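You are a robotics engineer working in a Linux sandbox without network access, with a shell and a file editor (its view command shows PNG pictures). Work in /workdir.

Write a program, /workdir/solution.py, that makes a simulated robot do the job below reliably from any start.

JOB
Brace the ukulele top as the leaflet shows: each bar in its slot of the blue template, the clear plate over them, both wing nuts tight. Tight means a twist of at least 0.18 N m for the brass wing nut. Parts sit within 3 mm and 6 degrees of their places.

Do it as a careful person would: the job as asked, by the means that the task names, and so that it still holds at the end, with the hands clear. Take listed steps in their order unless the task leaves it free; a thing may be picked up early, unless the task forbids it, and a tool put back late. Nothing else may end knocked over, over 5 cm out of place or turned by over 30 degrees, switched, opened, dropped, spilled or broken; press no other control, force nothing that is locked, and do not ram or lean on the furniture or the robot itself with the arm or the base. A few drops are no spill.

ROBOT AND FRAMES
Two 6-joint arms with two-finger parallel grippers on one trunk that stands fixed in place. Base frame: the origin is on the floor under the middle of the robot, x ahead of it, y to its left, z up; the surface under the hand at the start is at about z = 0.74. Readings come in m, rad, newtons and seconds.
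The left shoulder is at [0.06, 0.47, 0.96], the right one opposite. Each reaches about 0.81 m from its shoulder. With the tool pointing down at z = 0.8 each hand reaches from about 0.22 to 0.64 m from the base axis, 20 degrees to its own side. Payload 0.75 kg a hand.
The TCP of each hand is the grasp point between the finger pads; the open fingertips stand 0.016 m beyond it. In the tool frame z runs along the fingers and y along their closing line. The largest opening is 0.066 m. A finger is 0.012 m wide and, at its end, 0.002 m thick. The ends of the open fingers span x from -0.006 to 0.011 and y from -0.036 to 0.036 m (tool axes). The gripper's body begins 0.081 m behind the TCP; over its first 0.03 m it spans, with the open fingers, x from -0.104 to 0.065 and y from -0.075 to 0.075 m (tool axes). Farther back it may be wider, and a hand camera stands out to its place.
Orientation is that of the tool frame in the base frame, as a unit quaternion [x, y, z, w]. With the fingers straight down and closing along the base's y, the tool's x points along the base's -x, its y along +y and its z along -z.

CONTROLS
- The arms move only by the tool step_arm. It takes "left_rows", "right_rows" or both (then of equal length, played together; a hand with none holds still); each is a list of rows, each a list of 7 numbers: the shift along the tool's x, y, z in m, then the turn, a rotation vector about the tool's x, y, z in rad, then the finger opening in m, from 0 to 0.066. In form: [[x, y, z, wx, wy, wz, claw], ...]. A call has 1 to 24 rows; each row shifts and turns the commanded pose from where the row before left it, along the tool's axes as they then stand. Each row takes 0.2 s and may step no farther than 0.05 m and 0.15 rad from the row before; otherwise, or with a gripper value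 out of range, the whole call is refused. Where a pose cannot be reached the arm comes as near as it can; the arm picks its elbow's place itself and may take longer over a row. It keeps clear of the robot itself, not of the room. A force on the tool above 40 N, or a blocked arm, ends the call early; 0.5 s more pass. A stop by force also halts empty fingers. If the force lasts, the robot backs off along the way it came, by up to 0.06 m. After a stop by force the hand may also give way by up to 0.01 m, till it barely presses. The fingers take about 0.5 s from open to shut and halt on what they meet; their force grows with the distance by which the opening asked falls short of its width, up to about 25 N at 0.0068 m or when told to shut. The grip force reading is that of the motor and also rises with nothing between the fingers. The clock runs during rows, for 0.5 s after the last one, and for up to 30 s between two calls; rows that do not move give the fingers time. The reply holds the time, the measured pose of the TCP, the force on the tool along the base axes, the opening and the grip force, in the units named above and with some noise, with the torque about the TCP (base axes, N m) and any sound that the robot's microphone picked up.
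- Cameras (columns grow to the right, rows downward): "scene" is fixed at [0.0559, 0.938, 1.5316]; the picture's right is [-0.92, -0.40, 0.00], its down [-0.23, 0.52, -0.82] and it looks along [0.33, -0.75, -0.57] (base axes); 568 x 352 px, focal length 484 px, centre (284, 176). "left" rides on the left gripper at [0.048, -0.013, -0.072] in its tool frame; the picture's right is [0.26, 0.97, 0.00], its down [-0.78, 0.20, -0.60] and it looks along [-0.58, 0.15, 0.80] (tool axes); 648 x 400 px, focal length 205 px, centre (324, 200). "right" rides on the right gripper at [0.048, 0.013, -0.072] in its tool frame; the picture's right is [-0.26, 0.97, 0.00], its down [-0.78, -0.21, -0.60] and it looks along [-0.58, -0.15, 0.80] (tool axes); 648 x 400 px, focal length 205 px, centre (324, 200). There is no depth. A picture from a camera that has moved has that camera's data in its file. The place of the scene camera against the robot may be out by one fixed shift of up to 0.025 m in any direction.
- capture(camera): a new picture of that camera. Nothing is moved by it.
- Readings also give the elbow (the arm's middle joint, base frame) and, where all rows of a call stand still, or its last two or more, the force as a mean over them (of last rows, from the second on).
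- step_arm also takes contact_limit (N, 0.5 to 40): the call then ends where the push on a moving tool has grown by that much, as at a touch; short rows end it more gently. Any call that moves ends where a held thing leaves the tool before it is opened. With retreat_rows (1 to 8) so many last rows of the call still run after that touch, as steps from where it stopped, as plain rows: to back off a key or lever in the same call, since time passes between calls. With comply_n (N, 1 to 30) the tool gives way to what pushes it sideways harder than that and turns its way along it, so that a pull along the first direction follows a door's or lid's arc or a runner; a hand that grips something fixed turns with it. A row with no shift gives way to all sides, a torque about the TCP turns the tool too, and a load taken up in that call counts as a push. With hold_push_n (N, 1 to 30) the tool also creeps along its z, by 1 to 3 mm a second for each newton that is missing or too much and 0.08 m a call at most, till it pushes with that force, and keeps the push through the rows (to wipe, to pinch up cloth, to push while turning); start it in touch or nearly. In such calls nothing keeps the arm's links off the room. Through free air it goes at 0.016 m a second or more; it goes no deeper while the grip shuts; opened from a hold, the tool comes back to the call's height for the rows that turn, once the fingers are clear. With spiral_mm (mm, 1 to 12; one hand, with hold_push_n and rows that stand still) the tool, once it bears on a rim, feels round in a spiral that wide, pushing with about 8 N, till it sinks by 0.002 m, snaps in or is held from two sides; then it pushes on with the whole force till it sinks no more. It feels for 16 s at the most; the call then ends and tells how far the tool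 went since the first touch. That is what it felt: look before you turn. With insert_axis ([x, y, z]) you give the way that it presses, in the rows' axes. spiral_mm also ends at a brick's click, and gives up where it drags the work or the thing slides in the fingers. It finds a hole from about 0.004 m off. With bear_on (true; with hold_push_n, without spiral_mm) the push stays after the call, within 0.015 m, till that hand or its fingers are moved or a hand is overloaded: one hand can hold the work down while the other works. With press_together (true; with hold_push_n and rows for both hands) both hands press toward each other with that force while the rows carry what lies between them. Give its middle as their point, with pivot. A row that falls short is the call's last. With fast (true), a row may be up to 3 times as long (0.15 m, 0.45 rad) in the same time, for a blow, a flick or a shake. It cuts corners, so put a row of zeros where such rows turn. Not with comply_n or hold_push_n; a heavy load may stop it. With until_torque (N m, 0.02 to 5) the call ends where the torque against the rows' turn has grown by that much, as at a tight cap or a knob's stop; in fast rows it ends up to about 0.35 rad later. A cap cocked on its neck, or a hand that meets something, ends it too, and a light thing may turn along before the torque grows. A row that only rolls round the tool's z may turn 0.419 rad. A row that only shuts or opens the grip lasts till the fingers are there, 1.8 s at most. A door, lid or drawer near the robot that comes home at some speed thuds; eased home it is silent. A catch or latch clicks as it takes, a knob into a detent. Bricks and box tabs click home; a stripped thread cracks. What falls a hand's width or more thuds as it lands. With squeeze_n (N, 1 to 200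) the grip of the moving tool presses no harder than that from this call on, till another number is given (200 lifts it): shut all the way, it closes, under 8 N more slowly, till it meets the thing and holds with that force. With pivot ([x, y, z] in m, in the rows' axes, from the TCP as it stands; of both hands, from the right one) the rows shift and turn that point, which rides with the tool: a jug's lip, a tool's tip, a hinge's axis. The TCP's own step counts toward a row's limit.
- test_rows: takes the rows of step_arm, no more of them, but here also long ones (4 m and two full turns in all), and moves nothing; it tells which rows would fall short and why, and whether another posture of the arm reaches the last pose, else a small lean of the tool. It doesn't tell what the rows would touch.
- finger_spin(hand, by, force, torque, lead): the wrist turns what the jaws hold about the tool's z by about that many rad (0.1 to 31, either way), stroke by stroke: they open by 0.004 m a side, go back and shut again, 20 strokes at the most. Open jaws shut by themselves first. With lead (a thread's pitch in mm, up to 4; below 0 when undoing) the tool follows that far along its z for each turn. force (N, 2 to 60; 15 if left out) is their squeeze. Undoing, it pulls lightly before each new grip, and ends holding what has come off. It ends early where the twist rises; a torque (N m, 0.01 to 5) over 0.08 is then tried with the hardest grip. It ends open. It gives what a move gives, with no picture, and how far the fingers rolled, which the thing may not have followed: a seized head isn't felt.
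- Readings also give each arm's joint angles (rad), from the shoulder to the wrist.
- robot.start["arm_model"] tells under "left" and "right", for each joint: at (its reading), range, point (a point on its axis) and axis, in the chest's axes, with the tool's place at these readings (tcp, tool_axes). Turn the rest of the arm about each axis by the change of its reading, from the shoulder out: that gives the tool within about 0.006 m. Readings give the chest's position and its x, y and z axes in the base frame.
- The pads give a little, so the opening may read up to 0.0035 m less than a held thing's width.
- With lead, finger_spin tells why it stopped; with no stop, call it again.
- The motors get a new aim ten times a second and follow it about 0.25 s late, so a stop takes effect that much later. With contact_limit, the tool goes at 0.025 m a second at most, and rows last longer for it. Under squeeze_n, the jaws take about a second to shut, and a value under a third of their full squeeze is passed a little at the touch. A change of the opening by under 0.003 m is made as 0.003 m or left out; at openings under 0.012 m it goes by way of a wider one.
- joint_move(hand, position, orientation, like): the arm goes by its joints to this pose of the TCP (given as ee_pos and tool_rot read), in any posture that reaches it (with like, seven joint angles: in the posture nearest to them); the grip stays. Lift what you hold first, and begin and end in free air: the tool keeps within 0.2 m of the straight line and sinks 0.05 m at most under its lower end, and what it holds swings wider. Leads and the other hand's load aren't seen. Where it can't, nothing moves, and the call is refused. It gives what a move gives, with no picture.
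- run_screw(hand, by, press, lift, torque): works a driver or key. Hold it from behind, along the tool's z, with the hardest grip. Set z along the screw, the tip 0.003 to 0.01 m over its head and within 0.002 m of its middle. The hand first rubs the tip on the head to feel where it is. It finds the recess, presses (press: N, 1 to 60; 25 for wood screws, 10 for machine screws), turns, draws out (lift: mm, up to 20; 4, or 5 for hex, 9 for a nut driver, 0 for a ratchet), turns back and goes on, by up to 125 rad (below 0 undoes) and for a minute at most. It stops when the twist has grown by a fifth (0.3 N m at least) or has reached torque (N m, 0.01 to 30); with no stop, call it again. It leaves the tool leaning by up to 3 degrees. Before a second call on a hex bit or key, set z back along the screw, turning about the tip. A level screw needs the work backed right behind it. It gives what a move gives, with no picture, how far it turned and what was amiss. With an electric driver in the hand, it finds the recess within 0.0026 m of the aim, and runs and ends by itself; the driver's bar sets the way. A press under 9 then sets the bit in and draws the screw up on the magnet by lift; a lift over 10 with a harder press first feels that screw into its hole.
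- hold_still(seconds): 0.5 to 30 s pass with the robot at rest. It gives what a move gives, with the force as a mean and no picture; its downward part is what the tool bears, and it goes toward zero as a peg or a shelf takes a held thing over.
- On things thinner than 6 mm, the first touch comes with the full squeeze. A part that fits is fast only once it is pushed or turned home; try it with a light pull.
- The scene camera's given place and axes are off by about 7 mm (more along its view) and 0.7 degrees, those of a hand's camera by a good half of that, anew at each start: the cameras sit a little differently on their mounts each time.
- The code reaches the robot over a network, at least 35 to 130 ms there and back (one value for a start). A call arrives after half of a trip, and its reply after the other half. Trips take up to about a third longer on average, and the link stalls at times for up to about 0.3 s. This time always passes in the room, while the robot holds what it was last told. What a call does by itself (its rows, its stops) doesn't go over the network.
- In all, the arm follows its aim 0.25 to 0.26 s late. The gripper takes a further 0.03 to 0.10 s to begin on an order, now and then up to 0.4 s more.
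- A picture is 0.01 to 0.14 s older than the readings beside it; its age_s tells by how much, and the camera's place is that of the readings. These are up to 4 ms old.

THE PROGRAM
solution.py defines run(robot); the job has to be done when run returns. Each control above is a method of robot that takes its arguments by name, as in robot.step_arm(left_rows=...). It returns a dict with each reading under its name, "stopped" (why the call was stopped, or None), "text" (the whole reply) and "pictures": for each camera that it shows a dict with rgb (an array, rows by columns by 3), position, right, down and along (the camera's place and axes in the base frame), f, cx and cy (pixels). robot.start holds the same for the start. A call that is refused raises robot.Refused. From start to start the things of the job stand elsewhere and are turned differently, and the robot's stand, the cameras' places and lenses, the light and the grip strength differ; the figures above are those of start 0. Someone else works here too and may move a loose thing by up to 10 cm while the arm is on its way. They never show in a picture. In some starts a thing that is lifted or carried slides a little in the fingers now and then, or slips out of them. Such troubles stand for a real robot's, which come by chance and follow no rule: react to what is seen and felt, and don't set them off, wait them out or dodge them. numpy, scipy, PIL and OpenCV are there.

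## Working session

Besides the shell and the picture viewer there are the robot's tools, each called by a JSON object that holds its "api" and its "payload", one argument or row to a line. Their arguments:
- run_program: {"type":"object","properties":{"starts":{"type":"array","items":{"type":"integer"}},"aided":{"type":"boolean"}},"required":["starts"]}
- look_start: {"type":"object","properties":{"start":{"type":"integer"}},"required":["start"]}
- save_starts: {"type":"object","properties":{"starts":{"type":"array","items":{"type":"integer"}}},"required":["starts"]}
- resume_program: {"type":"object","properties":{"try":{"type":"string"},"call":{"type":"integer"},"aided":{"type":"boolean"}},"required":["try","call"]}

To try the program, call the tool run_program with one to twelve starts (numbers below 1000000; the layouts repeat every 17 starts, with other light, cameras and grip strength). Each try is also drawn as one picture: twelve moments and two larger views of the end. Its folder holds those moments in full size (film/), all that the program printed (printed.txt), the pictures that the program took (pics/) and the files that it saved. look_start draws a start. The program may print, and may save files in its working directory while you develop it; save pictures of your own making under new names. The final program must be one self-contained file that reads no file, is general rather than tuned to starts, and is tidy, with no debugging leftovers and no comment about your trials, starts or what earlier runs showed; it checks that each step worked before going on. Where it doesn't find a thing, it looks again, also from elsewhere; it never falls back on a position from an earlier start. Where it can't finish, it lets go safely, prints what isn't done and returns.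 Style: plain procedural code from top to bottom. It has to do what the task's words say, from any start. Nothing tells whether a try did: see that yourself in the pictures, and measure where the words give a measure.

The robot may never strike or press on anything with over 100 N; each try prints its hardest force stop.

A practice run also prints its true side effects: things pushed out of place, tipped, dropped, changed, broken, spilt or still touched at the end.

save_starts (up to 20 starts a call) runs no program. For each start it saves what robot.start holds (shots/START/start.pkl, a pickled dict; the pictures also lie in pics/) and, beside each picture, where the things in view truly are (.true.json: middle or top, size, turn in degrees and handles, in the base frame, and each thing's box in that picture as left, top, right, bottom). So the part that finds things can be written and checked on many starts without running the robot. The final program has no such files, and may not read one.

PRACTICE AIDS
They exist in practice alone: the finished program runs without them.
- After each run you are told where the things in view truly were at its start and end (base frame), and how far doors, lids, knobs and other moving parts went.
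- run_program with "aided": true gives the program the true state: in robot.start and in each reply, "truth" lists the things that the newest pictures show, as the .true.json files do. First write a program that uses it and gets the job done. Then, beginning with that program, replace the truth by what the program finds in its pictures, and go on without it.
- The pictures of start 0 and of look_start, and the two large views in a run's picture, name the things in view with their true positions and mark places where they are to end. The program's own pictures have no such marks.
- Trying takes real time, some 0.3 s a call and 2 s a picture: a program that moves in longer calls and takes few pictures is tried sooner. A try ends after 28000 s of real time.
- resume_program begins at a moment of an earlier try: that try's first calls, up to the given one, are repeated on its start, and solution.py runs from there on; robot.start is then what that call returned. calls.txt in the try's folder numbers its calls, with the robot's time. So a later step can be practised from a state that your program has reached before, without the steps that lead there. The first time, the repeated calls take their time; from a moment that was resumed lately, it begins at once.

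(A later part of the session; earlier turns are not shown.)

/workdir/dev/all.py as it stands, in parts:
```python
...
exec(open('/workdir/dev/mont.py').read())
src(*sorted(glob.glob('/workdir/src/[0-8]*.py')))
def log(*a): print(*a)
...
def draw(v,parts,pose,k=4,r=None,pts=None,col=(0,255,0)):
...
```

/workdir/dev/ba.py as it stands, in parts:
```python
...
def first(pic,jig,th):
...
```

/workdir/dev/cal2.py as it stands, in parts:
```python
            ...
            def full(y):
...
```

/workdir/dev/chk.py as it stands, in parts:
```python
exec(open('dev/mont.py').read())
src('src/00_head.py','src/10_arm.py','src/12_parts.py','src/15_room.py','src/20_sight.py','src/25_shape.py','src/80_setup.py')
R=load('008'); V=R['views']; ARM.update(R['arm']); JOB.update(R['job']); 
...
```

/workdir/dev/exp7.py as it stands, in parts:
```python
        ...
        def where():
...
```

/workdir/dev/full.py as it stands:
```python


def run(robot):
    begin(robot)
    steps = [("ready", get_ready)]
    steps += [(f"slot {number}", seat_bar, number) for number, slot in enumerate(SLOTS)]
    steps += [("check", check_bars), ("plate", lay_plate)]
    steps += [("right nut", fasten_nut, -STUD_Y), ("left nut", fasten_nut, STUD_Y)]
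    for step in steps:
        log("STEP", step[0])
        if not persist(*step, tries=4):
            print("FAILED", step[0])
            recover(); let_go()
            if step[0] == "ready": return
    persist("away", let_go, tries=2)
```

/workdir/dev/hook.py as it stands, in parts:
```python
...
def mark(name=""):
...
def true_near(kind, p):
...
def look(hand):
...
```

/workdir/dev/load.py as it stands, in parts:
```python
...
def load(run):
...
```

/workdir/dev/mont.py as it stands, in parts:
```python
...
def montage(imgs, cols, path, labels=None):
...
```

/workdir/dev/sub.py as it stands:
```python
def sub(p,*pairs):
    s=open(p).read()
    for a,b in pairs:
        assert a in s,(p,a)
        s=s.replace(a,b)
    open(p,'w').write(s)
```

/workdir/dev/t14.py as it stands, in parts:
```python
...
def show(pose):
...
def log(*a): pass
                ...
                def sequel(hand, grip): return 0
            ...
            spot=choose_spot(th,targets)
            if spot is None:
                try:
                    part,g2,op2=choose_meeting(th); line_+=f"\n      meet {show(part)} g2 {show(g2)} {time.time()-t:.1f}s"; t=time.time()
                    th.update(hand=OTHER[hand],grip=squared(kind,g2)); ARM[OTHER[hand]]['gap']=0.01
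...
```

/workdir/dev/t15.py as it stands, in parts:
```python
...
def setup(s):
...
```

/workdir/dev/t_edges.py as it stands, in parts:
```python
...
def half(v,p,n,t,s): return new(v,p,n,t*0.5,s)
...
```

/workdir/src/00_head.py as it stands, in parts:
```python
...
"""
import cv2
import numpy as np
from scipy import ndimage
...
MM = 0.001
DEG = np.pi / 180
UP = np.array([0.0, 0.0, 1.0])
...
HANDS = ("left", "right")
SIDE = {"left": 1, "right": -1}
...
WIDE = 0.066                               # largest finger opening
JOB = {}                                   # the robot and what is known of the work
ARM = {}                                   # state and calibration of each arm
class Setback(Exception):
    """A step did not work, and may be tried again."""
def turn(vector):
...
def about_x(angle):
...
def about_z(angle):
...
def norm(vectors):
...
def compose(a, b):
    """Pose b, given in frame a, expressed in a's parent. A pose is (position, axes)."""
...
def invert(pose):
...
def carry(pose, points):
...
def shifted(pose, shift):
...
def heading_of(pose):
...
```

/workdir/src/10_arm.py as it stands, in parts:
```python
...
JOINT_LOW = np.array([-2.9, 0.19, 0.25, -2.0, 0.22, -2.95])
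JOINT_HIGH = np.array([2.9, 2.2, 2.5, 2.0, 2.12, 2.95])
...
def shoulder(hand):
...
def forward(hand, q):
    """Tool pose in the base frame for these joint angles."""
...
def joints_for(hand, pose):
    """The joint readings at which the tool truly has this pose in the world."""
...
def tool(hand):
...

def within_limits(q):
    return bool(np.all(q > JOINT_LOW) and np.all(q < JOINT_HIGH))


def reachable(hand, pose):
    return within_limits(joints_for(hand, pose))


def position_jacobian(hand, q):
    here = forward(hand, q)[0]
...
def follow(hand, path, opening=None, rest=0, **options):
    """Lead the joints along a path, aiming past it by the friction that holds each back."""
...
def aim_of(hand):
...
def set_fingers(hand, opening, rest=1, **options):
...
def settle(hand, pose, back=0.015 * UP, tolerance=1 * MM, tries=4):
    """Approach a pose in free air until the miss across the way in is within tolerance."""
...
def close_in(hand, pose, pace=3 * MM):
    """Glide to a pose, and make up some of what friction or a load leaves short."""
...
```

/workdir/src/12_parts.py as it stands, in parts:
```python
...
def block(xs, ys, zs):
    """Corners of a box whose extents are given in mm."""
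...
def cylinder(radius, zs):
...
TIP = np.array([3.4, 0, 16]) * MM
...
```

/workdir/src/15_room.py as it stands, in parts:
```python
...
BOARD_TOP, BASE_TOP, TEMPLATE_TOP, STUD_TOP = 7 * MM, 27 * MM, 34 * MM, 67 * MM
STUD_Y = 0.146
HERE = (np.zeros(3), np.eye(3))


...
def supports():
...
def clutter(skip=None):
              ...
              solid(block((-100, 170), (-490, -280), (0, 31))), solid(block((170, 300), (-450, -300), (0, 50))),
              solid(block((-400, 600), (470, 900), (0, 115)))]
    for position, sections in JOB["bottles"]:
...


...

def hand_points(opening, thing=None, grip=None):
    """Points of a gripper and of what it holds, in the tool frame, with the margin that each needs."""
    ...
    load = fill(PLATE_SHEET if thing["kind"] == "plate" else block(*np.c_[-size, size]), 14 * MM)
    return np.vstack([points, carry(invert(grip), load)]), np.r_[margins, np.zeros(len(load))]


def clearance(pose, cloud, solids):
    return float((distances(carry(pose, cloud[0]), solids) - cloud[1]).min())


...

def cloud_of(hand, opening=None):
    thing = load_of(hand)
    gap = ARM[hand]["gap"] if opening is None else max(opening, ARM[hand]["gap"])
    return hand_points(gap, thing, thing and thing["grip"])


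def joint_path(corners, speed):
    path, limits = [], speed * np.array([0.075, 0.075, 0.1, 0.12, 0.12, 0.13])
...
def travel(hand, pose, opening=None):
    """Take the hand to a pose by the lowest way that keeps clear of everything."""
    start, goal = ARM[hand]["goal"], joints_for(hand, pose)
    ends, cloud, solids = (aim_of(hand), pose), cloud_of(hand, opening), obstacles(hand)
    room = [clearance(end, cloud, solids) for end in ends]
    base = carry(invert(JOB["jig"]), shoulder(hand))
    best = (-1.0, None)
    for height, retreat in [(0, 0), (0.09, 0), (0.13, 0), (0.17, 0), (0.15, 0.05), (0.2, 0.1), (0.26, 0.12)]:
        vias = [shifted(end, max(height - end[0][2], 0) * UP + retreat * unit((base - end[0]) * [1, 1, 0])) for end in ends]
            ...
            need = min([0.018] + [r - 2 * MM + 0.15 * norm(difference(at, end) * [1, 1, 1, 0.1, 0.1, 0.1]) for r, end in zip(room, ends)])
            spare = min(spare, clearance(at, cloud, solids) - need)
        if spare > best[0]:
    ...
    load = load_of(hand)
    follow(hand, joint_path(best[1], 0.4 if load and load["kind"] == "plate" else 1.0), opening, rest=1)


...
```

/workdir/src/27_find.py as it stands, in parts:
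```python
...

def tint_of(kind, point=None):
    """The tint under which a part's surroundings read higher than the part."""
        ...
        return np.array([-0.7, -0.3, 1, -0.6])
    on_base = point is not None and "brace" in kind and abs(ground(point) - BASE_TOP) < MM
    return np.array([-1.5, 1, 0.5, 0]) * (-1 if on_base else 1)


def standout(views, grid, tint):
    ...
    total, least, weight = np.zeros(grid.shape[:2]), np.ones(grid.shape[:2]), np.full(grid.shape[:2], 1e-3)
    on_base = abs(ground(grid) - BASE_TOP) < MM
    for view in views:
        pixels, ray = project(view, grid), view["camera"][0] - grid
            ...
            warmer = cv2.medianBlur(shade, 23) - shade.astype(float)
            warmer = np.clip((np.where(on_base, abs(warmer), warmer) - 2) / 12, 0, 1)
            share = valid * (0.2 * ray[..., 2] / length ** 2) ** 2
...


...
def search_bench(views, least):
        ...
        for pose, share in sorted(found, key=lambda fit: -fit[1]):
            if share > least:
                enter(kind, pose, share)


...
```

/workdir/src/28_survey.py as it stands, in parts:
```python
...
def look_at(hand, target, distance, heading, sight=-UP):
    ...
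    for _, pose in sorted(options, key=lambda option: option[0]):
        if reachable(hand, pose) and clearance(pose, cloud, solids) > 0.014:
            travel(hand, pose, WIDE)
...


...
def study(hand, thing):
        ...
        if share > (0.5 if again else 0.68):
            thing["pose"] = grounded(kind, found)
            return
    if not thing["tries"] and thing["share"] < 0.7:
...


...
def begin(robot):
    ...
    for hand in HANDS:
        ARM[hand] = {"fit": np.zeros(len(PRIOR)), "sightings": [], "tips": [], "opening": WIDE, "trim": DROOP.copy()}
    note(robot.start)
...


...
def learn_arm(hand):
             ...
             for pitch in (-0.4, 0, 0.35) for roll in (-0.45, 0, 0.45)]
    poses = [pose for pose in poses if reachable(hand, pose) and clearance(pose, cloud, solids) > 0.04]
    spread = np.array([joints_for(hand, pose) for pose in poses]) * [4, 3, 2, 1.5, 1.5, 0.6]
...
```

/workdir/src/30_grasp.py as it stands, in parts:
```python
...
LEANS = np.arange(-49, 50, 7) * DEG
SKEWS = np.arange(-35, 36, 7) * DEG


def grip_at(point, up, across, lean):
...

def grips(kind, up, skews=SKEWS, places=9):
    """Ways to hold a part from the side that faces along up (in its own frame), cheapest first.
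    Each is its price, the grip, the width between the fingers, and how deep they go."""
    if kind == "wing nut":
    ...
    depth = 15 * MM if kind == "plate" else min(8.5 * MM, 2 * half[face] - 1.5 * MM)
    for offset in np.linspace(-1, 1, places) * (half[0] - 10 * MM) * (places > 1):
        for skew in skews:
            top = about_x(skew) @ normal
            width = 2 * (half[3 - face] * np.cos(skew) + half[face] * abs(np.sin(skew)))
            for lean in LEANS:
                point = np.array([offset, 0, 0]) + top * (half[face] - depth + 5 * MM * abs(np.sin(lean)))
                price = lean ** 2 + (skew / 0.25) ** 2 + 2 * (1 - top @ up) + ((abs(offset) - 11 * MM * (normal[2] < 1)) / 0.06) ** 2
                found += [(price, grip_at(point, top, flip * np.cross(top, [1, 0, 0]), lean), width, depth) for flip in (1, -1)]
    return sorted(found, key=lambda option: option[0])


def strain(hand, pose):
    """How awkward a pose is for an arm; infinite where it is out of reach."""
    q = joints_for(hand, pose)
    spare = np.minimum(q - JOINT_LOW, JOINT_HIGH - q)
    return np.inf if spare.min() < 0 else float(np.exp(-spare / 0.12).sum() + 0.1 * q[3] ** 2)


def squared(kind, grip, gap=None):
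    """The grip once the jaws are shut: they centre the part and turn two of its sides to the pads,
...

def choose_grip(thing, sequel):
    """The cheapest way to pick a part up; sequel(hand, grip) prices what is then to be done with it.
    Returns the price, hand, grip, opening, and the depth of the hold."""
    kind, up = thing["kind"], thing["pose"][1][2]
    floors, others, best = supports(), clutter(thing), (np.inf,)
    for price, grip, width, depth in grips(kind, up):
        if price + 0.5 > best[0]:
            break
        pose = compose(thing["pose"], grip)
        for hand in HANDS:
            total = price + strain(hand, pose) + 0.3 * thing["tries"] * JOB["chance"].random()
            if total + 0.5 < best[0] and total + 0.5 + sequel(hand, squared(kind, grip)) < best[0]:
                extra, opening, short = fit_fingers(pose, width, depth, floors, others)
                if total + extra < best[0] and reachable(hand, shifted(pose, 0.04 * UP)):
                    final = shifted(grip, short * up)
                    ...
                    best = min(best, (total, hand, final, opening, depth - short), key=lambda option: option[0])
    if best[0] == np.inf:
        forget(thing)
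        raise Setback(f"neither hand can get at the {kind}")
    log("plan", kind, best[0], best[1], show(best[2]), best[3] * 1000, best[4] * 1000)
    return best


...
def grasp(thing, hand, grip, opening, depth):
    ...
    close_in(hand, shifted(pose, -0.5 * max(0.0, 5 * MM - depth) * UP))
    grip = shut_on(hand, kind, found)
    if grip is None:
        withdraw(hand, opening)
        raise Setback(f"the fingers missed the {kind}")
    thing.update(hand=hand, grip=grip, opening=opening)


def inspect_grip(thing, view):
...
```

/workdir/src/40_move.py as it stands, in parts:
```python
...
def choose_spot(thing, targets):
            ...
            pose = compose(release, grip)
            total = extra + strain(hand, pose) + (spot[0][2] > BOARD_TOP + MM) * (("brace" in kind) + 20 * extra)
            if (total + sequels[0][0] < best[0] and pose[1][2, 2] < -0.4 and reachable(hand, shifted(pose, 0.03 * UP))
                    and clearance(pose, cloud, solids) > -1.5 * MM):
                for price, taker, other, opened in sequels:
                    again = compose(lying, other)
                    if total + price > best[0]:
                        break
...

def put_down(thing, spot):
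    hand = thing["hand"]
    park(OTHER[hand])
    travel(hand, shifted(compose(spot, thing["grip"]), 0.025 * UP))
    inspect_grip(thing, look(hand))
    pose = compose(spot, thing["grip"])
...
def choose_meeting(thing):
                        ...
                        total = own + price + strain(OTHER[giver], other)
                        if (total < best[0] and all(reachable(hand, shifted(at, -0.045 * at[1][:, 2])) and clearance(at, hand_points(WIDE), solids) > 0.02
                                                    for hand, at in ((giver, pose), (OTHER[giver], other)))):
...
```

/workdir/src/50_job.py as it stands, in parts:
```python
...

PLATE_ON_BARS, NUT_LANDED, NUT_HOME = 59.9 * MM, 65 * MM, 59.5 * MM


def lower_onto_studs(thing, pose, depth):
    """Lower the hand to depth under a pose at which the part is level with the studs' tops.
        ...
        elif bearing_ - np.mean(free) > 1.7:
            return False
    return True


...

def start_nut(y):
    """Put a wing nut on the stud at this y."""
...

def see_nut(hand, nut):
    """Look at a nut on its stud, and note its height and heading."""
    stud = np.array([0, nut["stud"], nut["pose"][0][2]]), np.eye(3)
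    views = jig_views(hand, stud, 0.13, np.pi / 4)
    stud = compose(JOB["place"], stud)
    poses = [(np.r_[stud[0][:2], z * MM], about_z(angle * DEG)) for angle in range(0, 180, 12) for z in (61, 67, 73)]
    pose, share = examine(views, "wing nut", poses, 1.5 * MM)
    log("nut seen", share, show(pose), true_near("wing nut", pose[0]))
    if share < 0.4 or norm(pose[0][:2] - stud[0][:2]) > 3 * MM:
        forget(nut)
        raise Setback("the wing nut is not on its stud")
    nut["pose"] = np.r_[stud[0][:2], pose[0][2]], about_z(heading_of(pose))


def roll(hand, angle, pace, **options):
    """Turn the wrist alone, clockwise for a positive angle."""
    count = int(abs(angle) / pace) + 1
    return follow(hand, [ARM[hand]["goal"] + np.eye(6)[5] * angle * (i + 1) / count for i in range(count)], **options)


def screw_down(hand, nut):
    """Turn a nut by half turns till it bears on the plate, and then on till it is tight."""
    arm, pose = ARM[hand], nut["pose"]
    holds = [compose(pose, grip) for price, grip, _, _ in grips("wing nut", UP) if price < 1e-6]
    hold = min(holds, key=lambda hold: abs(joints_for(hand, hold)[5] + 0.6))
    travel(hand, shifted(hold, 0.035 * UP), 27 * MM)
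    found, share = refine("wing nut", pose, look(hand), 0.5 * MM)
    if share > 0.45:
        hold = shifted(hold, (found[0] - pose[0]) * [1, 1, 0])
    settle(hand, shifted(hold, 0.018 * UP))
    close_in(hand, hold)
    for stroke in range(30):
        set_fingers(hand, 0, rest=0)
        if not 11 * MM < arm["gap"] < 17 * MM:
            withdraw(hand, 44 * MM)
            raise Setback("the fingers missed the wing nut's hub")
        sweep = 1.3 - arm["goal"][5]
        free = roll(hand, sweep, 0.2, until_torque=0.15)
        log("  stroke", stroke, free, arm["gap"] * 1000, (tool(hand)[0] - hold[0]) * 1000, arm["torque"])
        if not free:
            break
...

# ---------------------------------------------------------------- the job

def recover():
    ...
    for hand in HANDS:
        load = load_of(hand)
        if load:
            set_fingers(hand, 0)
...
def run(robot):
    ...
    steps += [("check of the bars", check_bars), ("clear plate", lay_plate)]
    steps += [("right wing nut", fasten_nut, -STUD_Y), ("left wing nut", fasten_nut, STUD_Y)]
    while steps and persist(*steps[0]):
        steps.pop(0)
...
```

View /tmp/m.png

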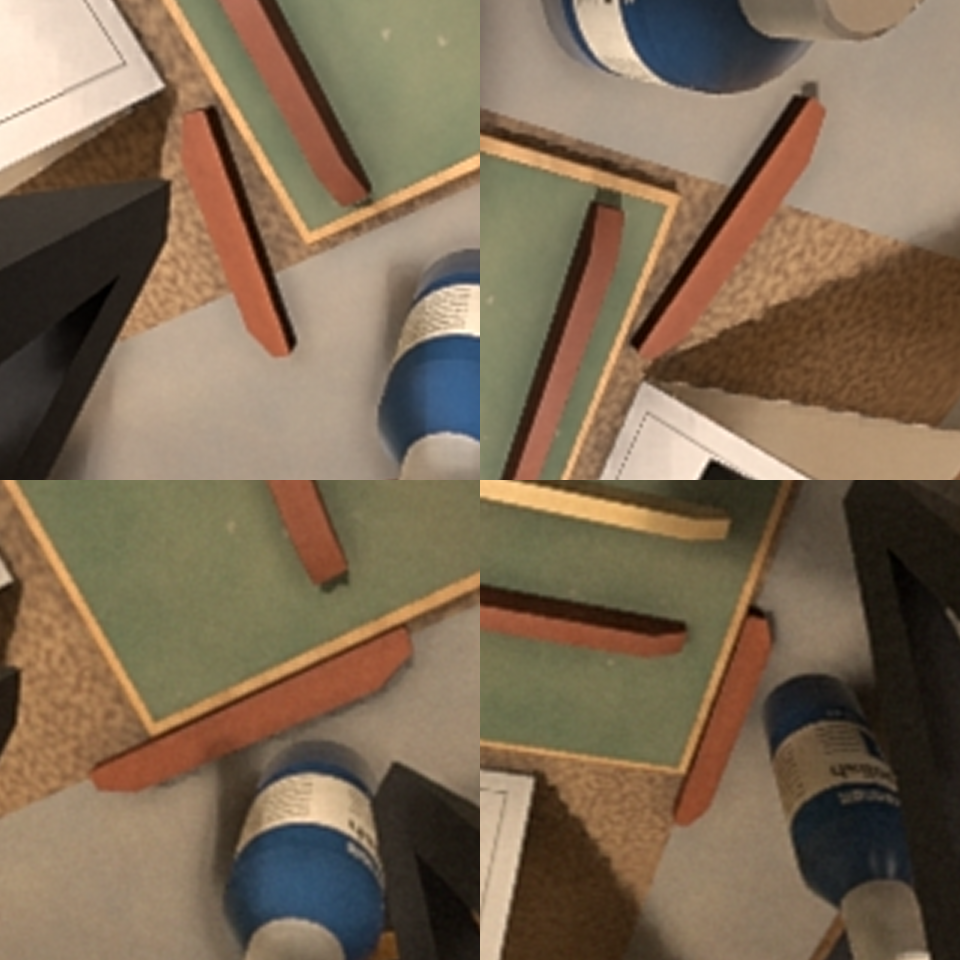

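```bash
cd /workdir && cat > /tmp/e3.py <<'E'
exec(open('/workdir/dev/sub.py').read())
S='/workdir/src/'
sub(S+'10_arm.py',
('''def within_limits(q):
    return bool(np.all(q > JOINT_LOW) and np.all(q < JOINT_HIGH))


def reachable(hand, pose):
    return within_limits(joints_for(hand, pose))


''',''),
('''                return False
            raise Setback(''','''                return False
            arm["barred"].append(aims[-1])
            raise Setback('''))
sub(S+'15_room.py',
('''              solid(block((-400, 600), (470, 900), (0, 115)))]''',
'''              solid(block((-60, 600), (415, 900), (0, 105))), solid(block((130, 600), (440, 900), (0, 430)))]'''),
('''def clearance(pose, cloud, solids):''','''def body_room(hand, q, opening):
    """How much room a hand has to spare toward the robot's own deck and shoulder."""
    pose = forward(hand, q)
    if pose[0][0] > 0.42:
        return 0.05
    points = hand_points(opening)[0]
    at = carry(pose, points)
    deck = norm(np.maximum(at[:, ::2] - DECK_EDGE, 0)) - np.where(points[:, 2] > -0.07, 9 * MM, 18 * MM)
    return min(deck.min(), norm((at - shoulder(hand))[:, :2]).min() - SHOULDER_RADIUS)


def strain(hand, pose, opening=0.025):
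    """How awkward a pose is for an arm, the more so near one that it has failed to take;
    infinite where it is out of reach."""
    q = joints_for(hand, pose)
    spare = np.minimum(q - JOINT_LOW, JOINT_HIGH - q)
    if spare.min() < 0 or body_room(hand, q, opening) < 0:
        return np.inf
    return float(np.exp(-spare / 0.12).sum() + 0.1 * q[3] ** 2) + 10 * sum(abs(q - other).max() < 0.15 for other in ARM[hand]["barred"])


def reachable(hand, pose, opening=0.025):
    return strain(hand, pose, opening) < 10


def clearance(pose, cloud, solids):'''),
('''STUD_Y = 0.146
''','''STUD_Y = 0.146
DECK_EDGE, SHOULDER_RADIUS = np.array([0.17, 0.83]), 0.127          # x and z in the base frame
'''),
('''    start, goal = ARM[hand]["goal"], joints_for(hand, pose)
''','''    start, goal = ARM[hand]["goal"], joints_for(hand, pose)
    gap = max(ARM[hand]["gap"], opening or 0)
'''),
('''    for height, retreat in [(0, 0), (0.09, 0), (0.13, 0), (0.17, 0), (0.15, 0.05), (0.2, 0.1), (0.26, 0.12)]:''',
'''    for height, retreat in [(0, 0), (0.09, 0), (0.13, 0), (0.17, 0), (0.15, 0.05), (0.15, -0.05), (0.22, 0), (0.2, 0.1), (0.26, 0.12)]:'''),
('''            spare = min(spare, clearance(at, cloud, solids) - need)''','''            spare = min(spare, clearance(at, cloud, solids) - need, body_room(hand, q, gap) + 2 * MM)'''),
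('''ends, cloud, solids = (aim_of(hand), pose), cloud_of(hand, opening), obstacles(hand)''',
'''load, ends, solids = load_of(hand), (aim_of(hand), pose), obstacles(hand)
    cloud = hand_points(gap, load)'''),
('''    load = load_of(hand)
    follow(hand, joint_path(best''','''    follow(hand, joint_path(best'''),
('''def cloud_of(hand, opening=None):
    thing = load_of(hand)
    gap = ARM[hand]["gap"] if opening is None else max(opening, ARM[hand]["gap"])
    return hand_points(gap, thing, thing and thing["grip"])


''',''),
('def hand_points(opening, thing=None, grip=None):','def hand_points(opening, thing=None):'),
('carry(invert(grip), load)]','carry(invert(thing["grip"]), load)]'))
sub(S+'30_grasp.py',
('''def strain(hand, pose):
    """How awkward a pose is for an arm; infinite where it is out of reach."""
    q = joints_for(hand, pose)
    spare = np.minimum(q - JOINT_LOW, JOINT_HIGH - q)
    return np.inf if spare.min() < 0 else float(np.exp(-spare / 0.12).sum() + 0.1 * q[3] ** 2)


''',''),
('total = price + strain(hand, pose) + 0.3','total = price + strain(hand, pose, width + 16 * MM) + 0.3'),
('reachable(hand, shifted(pose, 0.04 * UP)):','reachable(hand, shifted(pose, 0.04 * UP), opening):'),
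('''        withdraw(hand, opening)
        raise Setback(f"the fingers missed the {kind}")''','''        withdraw(hand, opening)
        if thing["share"] < 0.65:
            JOB["barren"].append(found[0])
            forget(thing)
        raise Setback(f"the fingers missed the {kind}")'''))
sub(S+'28_survey.py',
('if reachable(hand, pose) and clearance(pose, cloud, solids) > 0.014:','if reachable(hand, pose, WIDE) and clearance(pose, cloud, solids) > 0.014:'),
('poses if reachable(hand, pose) and','poses if reachable(hand, pose, WIDE) and'),
('''"tips": [], "opening"''','''"tips": [], "barred": [], "opening"'''),
('''            thing["pose"] = grounded(kind, found)
''','''            thing.update(pose=grounded(kind, found), share=max(share, thing["share"]))
'''))
sub(S+'27_find.py',
('''    on_base = point is not None and "brace" in kind and abs(ground(point) - BASE_TOP) < MM
    return np.array([-1.5, 1, 0.5, 0]) * (-1 if on_base else 1)''',
'''    if "brace" not in kind:
        return np.array([-1.5, 1, 0.5, 0])
    return np.array([1.5, -1, -0.5, 0] if point is not None and on_base(point) else [-1.5, 0.8, 0.5, -0.2])'''),
('''def tint_of(''','''def on_base(points):
    return abs(ground(points) - BASE_TOP) < MM


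def tint_of('''),
('''    on_base = abs(ground(grid) - BASE_TOP) < MM
''','''    either_way = on_base(grid)
'''),('np.where(on_base, abs','np.where(either_way, abs'),
('''            if share > least:''','''            if share > least + 0.1 * on_base(pose[0]):'''))
sub(S+'40_move.py',
('''(("brace" in kind) + 20 * extra)
            if (total + sequels[0][0] < best[0] and pose[1][2, 2] < -0.4 and reachable(hand, shifted(pose, 0.03 * UP))
                    and clearance(pose, cloud, solids) > -1.5 * MM):
''','''(4 * ("brace" in kind) + 20 * extra)
            if total + sequels[0][0] < best[0] and pose[1][2, 2] < -0.4 and reachable(hand, shifted(pose, 0.03 * UP)):
                total += np.interp(clearance(pose, cloud, solids), [-4 * MM, -1.5 * MM], [8, 0], left=np.inf)
'''),
('''                    if total + price > best[0]:''','''                    if total + price >= best[0]:'''),
('''def put_down(thing, spot):
    hand = thing["hand"]
''','''def put_down(thing, spot):
    hand = thing["hand"]
    if strain(hand, compose(spot, thing["grip"])) == np.inf:
        raise Setback(f"there is no place to put the {thing['kind']} down")
'''),
('''        if spot is None:
            raise Setback(f"there is no place to stand the {kind}")
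        put_down(thing, spot)''','''        put_down(thing, spot or thing["pose"])'''),
('all(reachable(hand, shifted(at, -0.045 * at[1][:, 2])) and','all(reachable(hand, shifted(at, -0.045 * at[1][:, 2]), WIDE) and'))

s=open(S+'50_job.py').read()
a=s.index('def start_nut'); b=s.index('# ---------------------------------------------------------------- the job')
s=s[:a]+'''def see_nut(hand, nut):
    """Look at a nut on its stud, and note its height and heading."""
    stud = np.array([0, nut["stud"], nut["pose"][0][2]]), np.eye(3)
    views = []
    for swing in (np.pi / 4, -np.pi / 4):
        views += jig_views(hand, stud, 0.13, swing)
        foot = carry(JOB["place"], stud[0])[:2]
        poses = [(np.r_[foot, z * MM], about_z(angle * DEG)) for angle in range(0, 180, 12) for z in (60, 66, 73)]
        pose, share = examine(views, "wing nut", poses, 1.5 * MM) if views else (stud, 0)
        log("nut seen", share, show(pose), true_near("wing nut", pose[0]))
        if share > 0.45 and norm(pose[0][:2] - foot) < 3 * MM:
            nut["pose"] = np.r_[foot, pose[0][2]], about_z(heading_of(pose))
            return
    forget(nut)
    raise Setback("the wing nut is not on its stud")


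def nut_on(hand):
    """The wing nut on the stud at this hand's side, as it now stands. One is put there if need be."""
    y = SIDE[hand] * STUD_Y
    nut = next((thing for thing in JOB["things"] if thing.get("stud") == y), None)
    if nut is None:
        targets = [(np.array([0, y, STUD_TOP + HALF["wing nut"][2]]), about_z(angle * DEG)) for angle in range(0, 360, 45)]
        nut, target = bring("wing nut", targets)
        holder = nut["hand"]
        thread_on(nut, target, 9 * MM)
        nut.update(pose=compose(JOB["place"], (np.array([0, y, NUT_LANDED]), target[1])), hand=None, done=True, stud=y)
        withdraw(holder, 27 * MM)
    see_nut(hand, nut)
    mark("nut on")
    return nut


def roll(hand, angle, pace, **options):
    """Turn the wrist alone, clockwise for a positive angle."""
    count = int(abs(angle) / pace) + 1
    return follow(hand, [ARM[hand]["goal"] + np.eye(6)[5] * angle * (i + 1) / count for i in range(count)], **options)


def run_down(hand, nut, strokes):
    """Turn a nut by so many half turns at most. True, with the nut still in the fingers, if it comes to bear."""
    arm, pose = ARM[hand], nut["pose"]
    holds = [compose(pose, grip) for price, grip, _, _ in grips("wing nut", UP) if price < 1e-6]
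    hold = min(holds, key=lambda hold: abs(joints_for(hand, hold)[5] + 0.6))
    travel(hand, shifted(hold, 0.035 * UP), 27 * MM)
    found, share = refine("wing nut", pose, look(hand), 0.5 * MM)
    hold = shifted(hold, (found[0] - pose[0]) * [1, 1, 0] * (share > 0.45) - 0.7 * MM * UP)
    lowest = hold[0][2] + min(NUT_HOME - pose[0][2], 0)
    settle(hand, shifted(hold, 0.018 * UP))
    close_in(hand, hold)
    for stroke in range(strokes):
        if norm(hold[0] - tool(hand)[0]) > 1.5 * MM and stroke:
            settle(hand, hold, 0.008 * UP, tries=2)
        set_fingers(hand, 0, rest=0)
        if not 11 * MM < arm["gap"] < 17 * MM:
            withdraw(hand, 44 * MM)
            raise Setback("the fingers missed the wing nut's hub")
        sweep = 1.3 - arm["goal"][5]
        free = roll(hand, sweep, 0.2, until_torque=0.15)
        log("  stroke", stroke, free, arm["gap"] * 1000, (tool(hand)[0] - hold[0]) * 1000, arm["torque"])
        if not free:
            return True
        set_fingers(hand, 44 * MM, rest=0)
        roll(hand, -np.pi, 0.4)
        hold = np.r_[hold[0][:2], max(hold[0][2] - PITCH * sweep / (2 * np.pi), lowest)], about_z(np.pi - sweep) @ hold[1]
    withdraw(hand, 44 * MM)
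    return False


def snug_nut(hand):
    """Run a nut nearly down, so that the plate stays level when the other one is tightened."""
    nut = nut_on(hand)
    if run_down(hand, nut, int(2 * (nut["pose"][0][2] - NUT_HOME - 0.5 * MM) / PITCH)):
        withdraw(hand, 44 * MM)
    mark("nut snug")


def tighten_nut(hand):
    """Turn a nut till it bears on the plate, and then on, little by little, till it is tight."""
    arm, nut, twist = ARM[hand], nut_on(hand), 0.0
    if not run_down(hand, nut, 26):
        raise Setback("the wing nut does not come to bear")
    mark("nut bears")
    while twist < TIGHT and arm["goal"][5] < JOINT_HIGH[5] - 0.1:
        roll(hand, 0.08 if twist < 0.25 else 0.02, 0.021)
        twist = arm["torque"][2]
        log("  twist", twist, arm["q"][5], arm["gap"] * 1000)
    withdraw(hand, 44 * MM)
    if twist < TIGHT:
        raise Setback("the wing nut is not tight yet")
    see_nut(hand, nut)
    if nut["pose"][0][2] > NUT_LANDED - 1.5 * MM:
        raise Setback("the wing nut has not come down on the plate")
    mark("nut tight")


'''+s[b:]
open(S+'50_job.py','w').write(s)
sub(S+'50_job.py',
('''PLATE_ON_BARS, NUT_LANDED, NUT_HOME = 59.9 * MM, 65 * MM, 59.5 * MM
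''','''PLATE_ON_BARS, NUT_LANDED, NUT_HOME = 59.9 * MM, 65 * MM, 59.5 * MM
PITCH = 1 * MM
TIGHT = 0.45                                # N m as read: the twist asked for, with room for the wrist's friction
'''),
('''    steps += [("right wing nut", fasten_nut, -STUD_Y), ("left wing nut", fasten_nut, STUD_Y)]
''','''    steps += [("right wing nut on its stud", nut_on, "right"), ("left wing nut on its stud", nut_on, "left"),
              ("right wing nut run down", snug_nut, "right"), ("left wing nut tight", tighten_nut, "left"),
              ("right wing nut tight", tighten_nut, "right")]
'''))
sub('/workdir/dev/full.py',
('''[("right nut", fasten_nut, -STUD_Y), ("left nut", fasten_nut, STUD_Y)]''',
'''[("right nut on", nut_on, "right"), ("left nut on", nut_on, "left"), ("right snug", snug_nut, "right"), ("left tight", tighten_nut, "left"), ("right tight", tighten_nut, "right")]'''))
E
python3 /tmp/e3.py && grep -n "within_limits\|cloud_of" src/*.py dev/hook.py dev/t14.py; cat dev/t14.py; ./build.sh dev/full.py
```

```text
exec(open('/workdir/dev/t15.py').read().split("if __name__")[0])
NAME={'brass wing nut':'wing nut','clear clamping plate':'plate'}
def show(pose):
    a = pose[1]
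    return f"({pose[0][0]*1000:.0f},{pose[0][1]*1000:.0f},{pose[0][2]*1000:.0f} y{np.degrees(np.arctan2(a[1,0],a[0,0])):.0f} p{np.degrees(np.arcsin(a[2,0])):.0f} r{np.degrees(np.arctan2(a[2,1],a[2,2])):.0f})"
def log(*a): pass
FIX={4:('short cross bar',(251,290),76,90),13:('long brace',(254,328),-67,0),14:('wing nut',(201,-255),-174,-90)}
for s in map(int,sys.argv[1:]):
    V,T=setup(s)
    if s in FIX:
        k,p,y,r=FIX[s]; JOB['things']=[t for t in JOB['things'] if not(t['kind']==k and (norm(t['pose'][0][:2]-np.array(p)*MM)<0.02 or t['pose'][0][2]>0.03))]
        JOB['things'].append(dict(kind=k,pose=resting(k,np.array([*p,0])*MM,y*DEG,r*DEG),share=.5,hand=None,grip=None,done=False,tries=0))
    print('LAYOUT',s,JOB['jig'][0].round(3),missing())
    seq=[(SLOTS[n][0],slot_poses(n)) for n in range(7)]+[('plate',[((STUD_TOP + 17 * MM) * UP, about_z(angle * DEG)) for angle in (90, -90)])]+[('wing nut',[(np.array([0, y, STUD_TOP + HALF["wing nut"][2]]), about_z(angle * DEG)) for angle in range(0, 360, 45)]) for y in (-STUD_Y,STUD_Y)]
    for kind,targets in seq:
        if not loose(kind): continue
        th=next_part(kind); tg=None
        for detours in range(5):
            t=time.time(); limit=DETOUR*(1+detours+2*(kind=='plate'))
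            try: price,hand,grip,op,depth=choose_grip(th,lambda hand, grip: outlook(hand, kind, grip, targets, limit))
            except Setback as e: print('  ',kind,show(th['pose']),e); break
            g=squared(kind,grip); pp,tg=placing(hand,kind,g,targets)
            line_=f"  {'   '*detours}{kind} {show(th['pose'])} {hand} price {price:.1f} place {pp:.1f} grip {show(grip)} op {op*1000:.0f} d {depth*1000:.1f} {time.time()-t:.1f}s"
            if kind=='plate' and price>5.5 and not detours:
                print(line_,'DRAW'); 
                def shift(hand): return np.array([-0.022, 0.065 * SIDE[hand], 0.001])
                def sequel(hand, grip): return 0
                price,hand,grip,op,depth=choose_grip(th,sequel); print('     draw',price,hand,show(grip),depth); th['pose']=shifted(th['pose'],shift(hand)*[1,1,0]); continue
            if pp<limit+1:
                if price>2.5 or detours: print(line_)
                break
            th.update(hand=hand,grip=g); ARM[hand]['gap']=0.01; t=time.time()
            spot=choose_spot(th,targets)
            if spot is None:
                try:
                    part,g2,op2=choose_meeting(th); line_+=f"\n      meet {show(part)} g2 {show(g2)} {time.time()-t:.1f}s"; t=time.time()
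                    th.update(hand=OTHER[hand],grip=squared(kind,g2)); ARM[OTHER[hand]]['gap']=0.01
                    spot=choose_spot(th,targets)
                except Setback as e: line_+=f"\n      {e}"
            line_+=f" -> spot {spot and show(spot)} tool {spot and np.degrees(np.arccos(-compose(spot,th['grip'])[1][2,2])).round()} {time.time()-t:.1f}s"
            for h in HANDS: ARM[h]['gap']=0.066
            print(line_,flush=True)
            if spot is None: break
            th.update(hand=None,pose=spot if spot[1][2,2]<0.5 else resting(kind,spot[0],heading_of(spot)))
        th.update(hand=None,done=True,pose=tg if tg is not None else targets[0])
        if kind=='plate': th['pose']=(PLATE_ON_BARS*UP,th['pose'][1])
2119 solution.py
```

```bash
cd /workdir && sed -i 's/int(2 \* (nut\["pose"\]\[0\]\[2\] - NUT_HOME - 0.5 \* MM) \/ PITCH))/min(int(2 * (nut["pose"][0][2] - NUT_HOME) \/ PITCH), 12))/' src/50_job.py && grep -n "PITCH), 12" src/50_job.py && sed -i "s/ARM\[h\]\['gap'\]=0.066$/ARM[h]['gap']=0.066; ARM[h]['barred']=[]/" dev/t15.py && cat > dev/t38.py <<'E'
exec(open('/workdir/dev/t14.py').read().split("for s in map")[0])
def prep(s):
    V,T=setup(s)
    k,p,y,r={4:('short cross bar',(251,290),76,90),11:('long cross bar',(202,307),1,-90)}[s]
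    JOB['things']=[t for t in JOB['things'] if not(t['kind']==k or (s==4 and t['kind']=='long cross bar'))]
    th=dict(kind=k,pose=resting(k,np.array([*p,0])*MM,y*DEG,r*DEG),share=.5,hand=None,grip=None,done=False,tries=0)
    th['pose'][0][2]=0.0045; th['pose']=th['pose'][0],about_z(y*DEG)@about_x(r*DEG)
    JOB['things'].append(th); return th
def tryat(th,pose):
    keep=list(JOB['things']); old=th['pose']; th['pose']=pose; t=time.time()
    try:
        price,hand,grip,op,depth=choose_grip(th,lambda h,g:0.0); r=f'{price:.1f} {hand} {show(grip)} op {op*1000:.0f} d {depth*1000:.1f}'
    except Setback: r='-'
    th['pose']=old; JOB['things']=keep
    return r+f' {time.time()-t:.1f}s'
if __name__=='__main__':
  th=prep(4); print(th['pose'][1][:,2])
  for d in [(0,0),(5,20),(10,40),(15,60),(20,80),(10,0),(-8,20),(-15,40),(-20,60),(-30,80)]: print(4,d,tryat(th,shifted(th['pose'],np.array([*d,0])*MM)),flush=True)
  th=prep(11); print(th['pose'][1][:,2])
  for d in [(0,0),(0,6),(-20,0),(-20,6),(-50,0),(-50,6),(-80,6),(-120,0),(-120,8),(-160,0),(-160,8),(-200,0),(-240,0),(-270,0)]: print(11,d,tryat(th,shifted(th['pose'],np.array([*d,0])*MM)),flush=True)
E
python3 dev/t38.py
```

```text
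270:    if run_down(hand, nut, min(int(2 * (nut["pose"][0][2] - NUT_HOME) / PITCH), 12)):
[ 9.70295726e-01 -2.41921896e-01  6.12323400e-17]
4 (0, 0) - 2.0s
4 (5, 20) - 2.9s
4 (10, 40) - 2.9s
4 (15, 60) - 2.9s
4 (20, 80) - 2.3s
4 (10, 0) - 1.8s
4 (-8, 20) - 2.4s
4 (-15, 40) - 2.9s
4 (-20, 60) - 4.1s
4 (-30, 80) - 4.6s
[-1.74524064e-02  9.99847695e-01  6.12323400e-17]
11 (0, 0) - 5.1s
11 (0, 6) 8.9 left (-45,-17,-5 y167 p5 r70) op 19 d 3.7 5.7s
11 (-20, 0) - 5.5s
11 (-20, 6) 8.5 left (-23,-17,-5 y167 p5 r70) op 19 d 3.7 7.2s
11 (-50, 0) - 7.3s
11 (-50, 6) 7.6 left (-53,-17,-4 y-20 p-7 r-70) op 21 d 2.5 12.5s
11 (-80, 6) 6.3 left (-38,-15,-3 y-7 p-2 r-76) op 21 d 5.0 12.9s
11 (-120, 0) - 6.9s
11 (-120, 8) 6.7 left (-6,-15,-3 y-173 p-2 r76) op 21 d 5.0 13.0s
11 (-160, 0) 6.3 left (-23,-19,2 y166 p-2 r97) op 30 d 2.5 6.7s
11 (-160, 8) 4.6 left (-36,-14,-2 y0 p-0 r-83) op 24 d 6.2 9.0s
11 (-200, 0) 8.2 left (12,-20,0 y173 p-0 r90) op 29 d 1.2 9.7s
11 (-240, 0) 3.6 left (-41,-16,3 y180 p-0 r104) op 31 d 3.7 7.2s
11 (-270, 0) 3.3 left (-8,-16,3 y180 p-0 r104) op 31 d 3.7 7.7s
```

```bash
cd /workdir && cat > dev/t39.py <<'E'
exec(open('/workdir/dev/t38.py').read().split("if __name__")[0])
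V,T=setup(4)
ims=[]
b=JOB['bottles'][3]
near=[v for v in V if sample(v['clear'],project(v,np.array([[.19,.34,0],[.19,.34,.1]]))).min()>0.5]
near.sort(key=lambda v:norm(v['camera'][0]-[.19,.34,.05]))
for v in near[:4]:
    ims.append(cv2.resize(draw(v,[cylinder(r,(0,t)) for r,t in b[1]],(b[0],np.eye(3)),k=3),(420,420)))
montage(ims,4,'/tmp/m.png')
th=prep(4); cl=clutter(th); fl=supports(); half=HALF[th['kind']]; up=th['pose'][1][2]
out=[]
for swing in np.arange(-45,46,15)*DEG:
  best=(-1,)
  for price,grip,w,d in grips(th['kind'],up):
    tip=carry(grip,TIP)
    g=compose((tip,turn(swing*up)),shifted(grip,-tip))
    p=compose(th['pose'],g); ww=w/np.cos(swing)+0.011*abs(np.tan(swing))
    if strain('left',p)<np.inf and reachable('left',shifted(p,0.04*UP)):
        for short in (0,2,4,5.5):
            c=hand_points(ww+0.006); at=shifted(p,short*MM*UP)
            a,b=clearance(at,c,cl),clearance(at,c,fl)
            if b>-0.0007:
                if a>best[0]: best=(a,short,show(g),show(p),ww,np.round(carry(at,c[0])[np.argmin(distances(carry(at,c[0]),cl)-c[1])]*1000))
                break
  print(round(swing/DEG),best,flush=True)
E
python3 dev/t39.py
```

```text
-45 (-0.01173943226072596, 4, '(-5,12,-9 y33 p33 r55)', '(241,287,16 y38 p27 r164)', np.float64(0.03191783291508669), array([194., 330.,  74.]))
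-30 (-0.01508291996639059, 5.5, '(9,14,-6 y-159 p-21 r-60)', '(247,300,18 y-126 p-20 r-158)', np.float64(0.024089197613842775), array([199., 338.,  67.]))
-15 (-0.015096856422601907, 5.5, '(1,11,-8 y19 p5 r59)', '(244,293,16 y71 p18 r150)', np.float64(0.01920496560241599), array([194., 332.,  56.]))
0 (-0.011808659612096976, 5.5, '(-17,12,-7 y-6 p3 r62)', '(240,275,17 y73 p-6 r152)', np.float64(0.01570356277223907), array([188., 329.,  75.]))
15 (-0.010322304738605986, 5.5, '(-10,12,-6 y167 p10 r-66)', '(242,281,17 y-94 p13 r-158)', np.float64(0.018851205849267527), array([187., 346.,  84.]))
30 (-0.015133377541366684, 4, '(-2,12,-7 y158 p23 r-66)', '(244,290,17 y-79 p20 r-165)', np.float64(0.02343019201667161), array([201., 423.,  97.]))
45 (-0.010246471002971332, 5.5, '(4,12,-8 y154 p37 r-59)', '(244,296,17 y-64 p20 r-165)', np.float64(0.03191783291508669), array([179., 421., 102.]))
```

View /tmp/m.png

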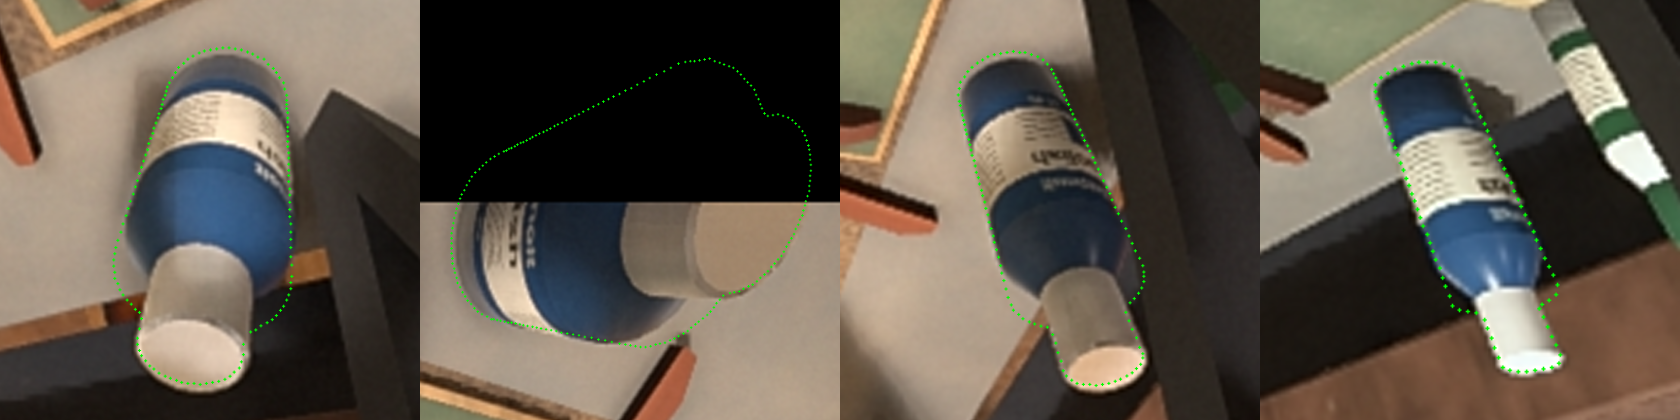

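```bash
cd /workdir && cat > dev/t40.py <<'E'
exec(open('/workdir/dev/t38.py').read().split("if __name__")[0])
for s in (4,11):
  th=prep(s); B=list(JOB['bottles'])
  for d in [(0,300),(0,42),(30,30),(-30,30),(42,0)]:
    JOB['bottles']=B[:3]+[(B[3][0]+np.array([*d,0])*MM,[(19,67),(15,75),(11,100)])]
    print(s,d,tryat(th,th['pose']),flush=True)
E
python3 dev/t40.py; python3 - <<'E'
import json,glob,numpy as np
seen={}
for f in sorted(glob.glob('/workdir/shots/*/pics/*.true.json')):
    T=json.load(open(f)); T=T if isinstance(T,list) else T.get('things',T)
    j=[x for x in T if x['name']=='bracing jig']
    if not j: continue
    c=np.array(j[0].get('centre',j[0].get('middle')))
    for x in T:
        if 'centre' in x and not any(w in x['name'] for w in ('bar','brace','nut','plate')):
            seen.setdefault(x['name'],set()).add((tuple(((np.array(x['centre'])-c)[:2]*1000/3).round()*3),tuple(np.round(np.array(x.get('size',[0]))*1000))))
for k,v in seen.items(): print(k,[(list(map(int,a)),list(map(int,b))) for a,b in v][:4],len(v))
E
```

```text
4 (0, 300) 8.8 left (15,17,-7 y-6 p3 r62) op 22 d 2.5 6.0s
4 (0, 42) 9.5 left (-5,17,-6 y6 p-3 r62) op 22 d 2.5 4.2s
4 (30, 30) 9.7 left (-5,17,-6 y6 p-3 r62) op 22 d 2.5 4.1s
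4 (-30, 30) 9.1 left (-3,17,-6 y0 p0 r62) op 22 d 2.5 5.2s
4 (42, 0) 9.3 left (1,17,-7 y-174 p3 r-62) op 22 d 2.5 3.4s
11 (0, 300) 2.4 left (39,-15,0 y152 p-0 r90) op 29 d 7.5 5.0s
11 (0, 42) 2.8 left (38,-16,-2 y145 p4 r84) op 30 d 6.2 4.5s
11 (30, 30) 3.0 left (28,-17,-2 y152 p3 r84) op 30 d 5.0 5.7s
11 (-30, 30) 5.6 left (38,-17,-4 y146 p8 r78) op 25 d 5.0 4.8s
11 (42, 0) 6.0 left (-21,-17,3 y173 p-2 r104) op 31 d 3.7 5.9s
bracing jig [([0, 0], [324, 200, 60])] 1
green job board [([60, 30], [540, 340, 7])] 1
fret wax bottle [([-30, 339], [46, 46, 52])] 1
fretboard oil bottle [([45, 339], [28, 28, 80])] 1
string cleaner bottle [([114, 339], [22, 22, 85])] 1
guitar polish bottle [([189, 339], [38, 38, 100])] 1
black foam pad [([111, 585], [0])] 1
wooden care kit [([36, -384], [210, 270, 30])] 1
bracing leaflet [([339, 30], [420, 193, 265])] 1
```

```bash
cd /workdir && cat > /tmp/e4.py <<'E'
exec(open('/workdir/dev/sub.py').read())
S='/workdir/src/'
sub(S+'30_grasp.py',
('''def grips(kind, up, skews=SKEWS, places=9):
    """Ways to hold a part from the side that faces along up (in its own frame), cheapest first.
''','''def grips(kind, up, skews=SKEWS, places=9, twists=(0.0,)):
    """Ways to hold a part from the side that faces along up (in its own frame), cheapest first.
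    The hand may lean along the part, be skewed across it, or be twisted so that the jaws turn it.
'''),
('''    for offset in np.linspace(-1, 1, places) * (half[0] - 10 * MM) * (places > 1):
        for skew in skews:
            top = about_x(skew) @ normal
            width = 2 * (half[3 - face] * np.cos(skew) + half[face] * abs(np.sin(skew)))
            for lean in LEANS:
                point = np.array([offset, 0, 0]) + top * (half[face] - depth + 5 * MM * abs(np.sin(lean)))
                price = lean ** 2 + (skew / 0.25) ** 2 + 2 * (1 - top @ up) + ((abs(offset) - 11 * MM * (normal[2] < 1)) / 0.06) ** 2
                found += [(price, grip_at(point, top, flip * np.cross(top, [1, 0, 0]), lean), width, depth) for flip in (1, -1)]
''','''    offsets = np.linspace(-1, 1, places) * (half[0] - 10 * MM) * (places > 1)
    for skew, twist, lean, flip in product(skews, twists, LEANS, (1, -1)):
        top, across = (turn(twist * normal) @ about_x(skew) @ axis for axis in (normal, np.cross(normal, [flip, 0, 0])))
        edge, side = about_z(abs(skew))[:2, :2] @ [half[face], half[3 - face]]
        grip = grip_at(top * (edge - depth + 5 * MM * abs(np.sin(lean))), top, across, lean)
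        price = lean ** 2 + (skew / 0.25) ** 2 + (twist / 0.5) ** 2 + 2 * (1 - top @ up)
        width = 2 * side / np.cos(twist) + 12 * MM * abs(np.tan(twist))
        found += [(price + ((abs(offset) - 11 * MM * (normal[2] < 1)) / 0.06) ** 2, shifted(grip, [offset, 0, 0]), width, depth) for offset in offsets]
'''),
('''def choose_grip(thing, sequel):
    """The cheapest way to pick a part up; sequel(hand, grip) prices what is then to be done with it.
    Returns the price, hand, grip, opening, and the depth of the hold."""
    kind, up = thing["kind"], thing["pose"][1][2]
    floors, others, best = supports(), clutter(thing), (np.inf,)
    for price, grip, width, depth in grips(kind, up):
        if price + 0.5 > best[0]:
            break
        pose = compose(thing["pose"], grip)
        for hand in HANDS:
''','''def turned_by_jaws(kind, pose, jaws):
    """Where a bar lies once jaws that stand twisted to it have shut."""
    tip = carry(jaws, TIP)
    twist = (np.arctan2(jaws[1][1, 1], jaws[1][0, 1]) - heading_of(pose)) % np.pi - np.pi / 2
    return compose((tip, about_z(twist)), shifted(pose, -tip)) if abs(twist) > 10 * DEG and kind != "wing nut" else pose


def choose_grip(thing, sequel, twists=(0.0,)):
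    """The cheapest way to pick a part up; sequel(hand, grip) prices what is then to be done with it.
    Returns the price, hand, grip, opening, and the depth of the hold; an infinite price if there is none."""
    kind, up = thing["kind"], thing["pose"][1][2]
    floors, others, best = supports(), clutter(thing), (np.inf, None)
    for price, grip, width, depth in grips(kind, up, twists=twists):
        if price + 0.5 > best[0]:
            break
        pose = compose(thing["pose"], grip)
        if any(twists) and distances(spine(kind, turned_by_jaws(kind, thing["pose"], pose)) + 2 * MM * UP, floors + others).min() < 5 * MM:
            continue
        for hand in HANDS:
'''),
('''    if best[0] == np.inf:
        forget(thing)
        raise Setback(f"neither hand can get at the {kind}")
    log("plan", kind, best[0], best[1], show(best[2]), best[3] * 1000, best[4] * 1000)
''','''    log("plan", kind, best[0], *([best[1], show(best[2]), best[3] * 1000, best[4] * 1000] if best[1] else []))
'''),
('grip = shut_on(hand, kind, found)','grip = shut_on(hand, kind, turned_by_jaws(kind, found, pose))'),
('''SKEWS = np.arange(-35, 36, 7) * DEG
''','''SKEWS = np.arange(-35, 36, 7) * DEG
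TWISTS = np.array([-50, -35, -18, 18, 35, 50]) * DEG
'''))
sub(S+'00_head.py',('import cv2\n','from itertools import product\n\nimport cv2\n'))
sub('/workdir/dev/t38.py',('''    try:
        price,hand,grip,op,depth=choose_grip(th,lambda h,g:0.0); r=f'{price:.1f} {hand} {show(grip)} op {op*1000:.0f} d {depth*1000:.1f}'
    except Setback: r='-'
''','''    b=choose_grip(th,lambda h,g:0.0,tw); r='-'
    if b[1]: price,hand,grip,op,depth=b; r=f'{price:.1f} {hand} {show(grip)} tool {show(compose(pose,grip))} op {op*1000:.0f} d {depth*1000:.1f}'
'''),('def tryat(th,pose):','def tryat(th,pose,tw=(0.0,)):'))
E
python3 /tmp/e4.py; cat > dev/t40.py <<'E'
exec(open('/workdir/dev/t38.py').read().split("if __name__")[0])
for s in (4,11):
  th=prep(s); B=list(JOB['bottles'])
  for d in [(0,0),(0,40),(-28,28),(0,300)]:
    JOB['bottles']=B[:3]+[(B[3][0]+np.array([*d,0])*MM,[(19,67),(15,75),(11,100)])]
    print(s,d,tryat(th,th['pose']),'\n      ',tryat(th,th['pose'],TWISTS),flush=True)
E
python3 dev/t40.py
```

```text
4 (0, 0) - 2.2s 
       - 16.9s
4 (0, 40) - 1.8s 
       - 19.8s
4 (-28, 28) - 2.4s 
       9.3 left (24,18,-4 y-23 p-28 r64) tool (253,315,22 y106 p-20 r165) op 32 d 2.5 17.4s
4 (0, 300) - 1.6s 
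       6.6 left (18,18,-5 y-37 p-40 r56) tool (251,308,22 y122 p-28 r172) op 46 d 3.7 11.7s
11 (0, 0) - 4.9s 
       - 19.2s
11 (0, 40) 3.7 left (28,-17,-2 y152 p3 r84) tool (231,306,21 y177 p-28 r172) op 24 d 5.0 4.9s 
       - 16.5s
11 (-28, 28) 7.6 left (38,-17,-3 y146 p8 r78) tool (240,304,21 y171 p-34 r163) op 25 d 3.7 4.8s 
       - 17.5s
11 (0, 300) 2.4 left (39,-15,0 y152 p0 r90) tool (241,308,20 y-179 p-28 r180) op 29 d 7.5 4.4s 
       2.7 left (40,-15,1 y151 p16 r99) tool (242,309,20 y163 p-28 r180) op 34 d 7.5 4.8s
```

```bash
cd /workdir && python3 - <<'E'
import pickle,numpy as np
s=pickle.load(open('shots/4/start.pkl','rb'))
m=s['arm_model']['left']
J=m['joints'] if 'joints' in m else m
for j in (J if isinstance(J,list) else []): print(j['at'],j['range'])
print(np.pi/2-0.1974)
E
```

```text
1.3733963267948965
```

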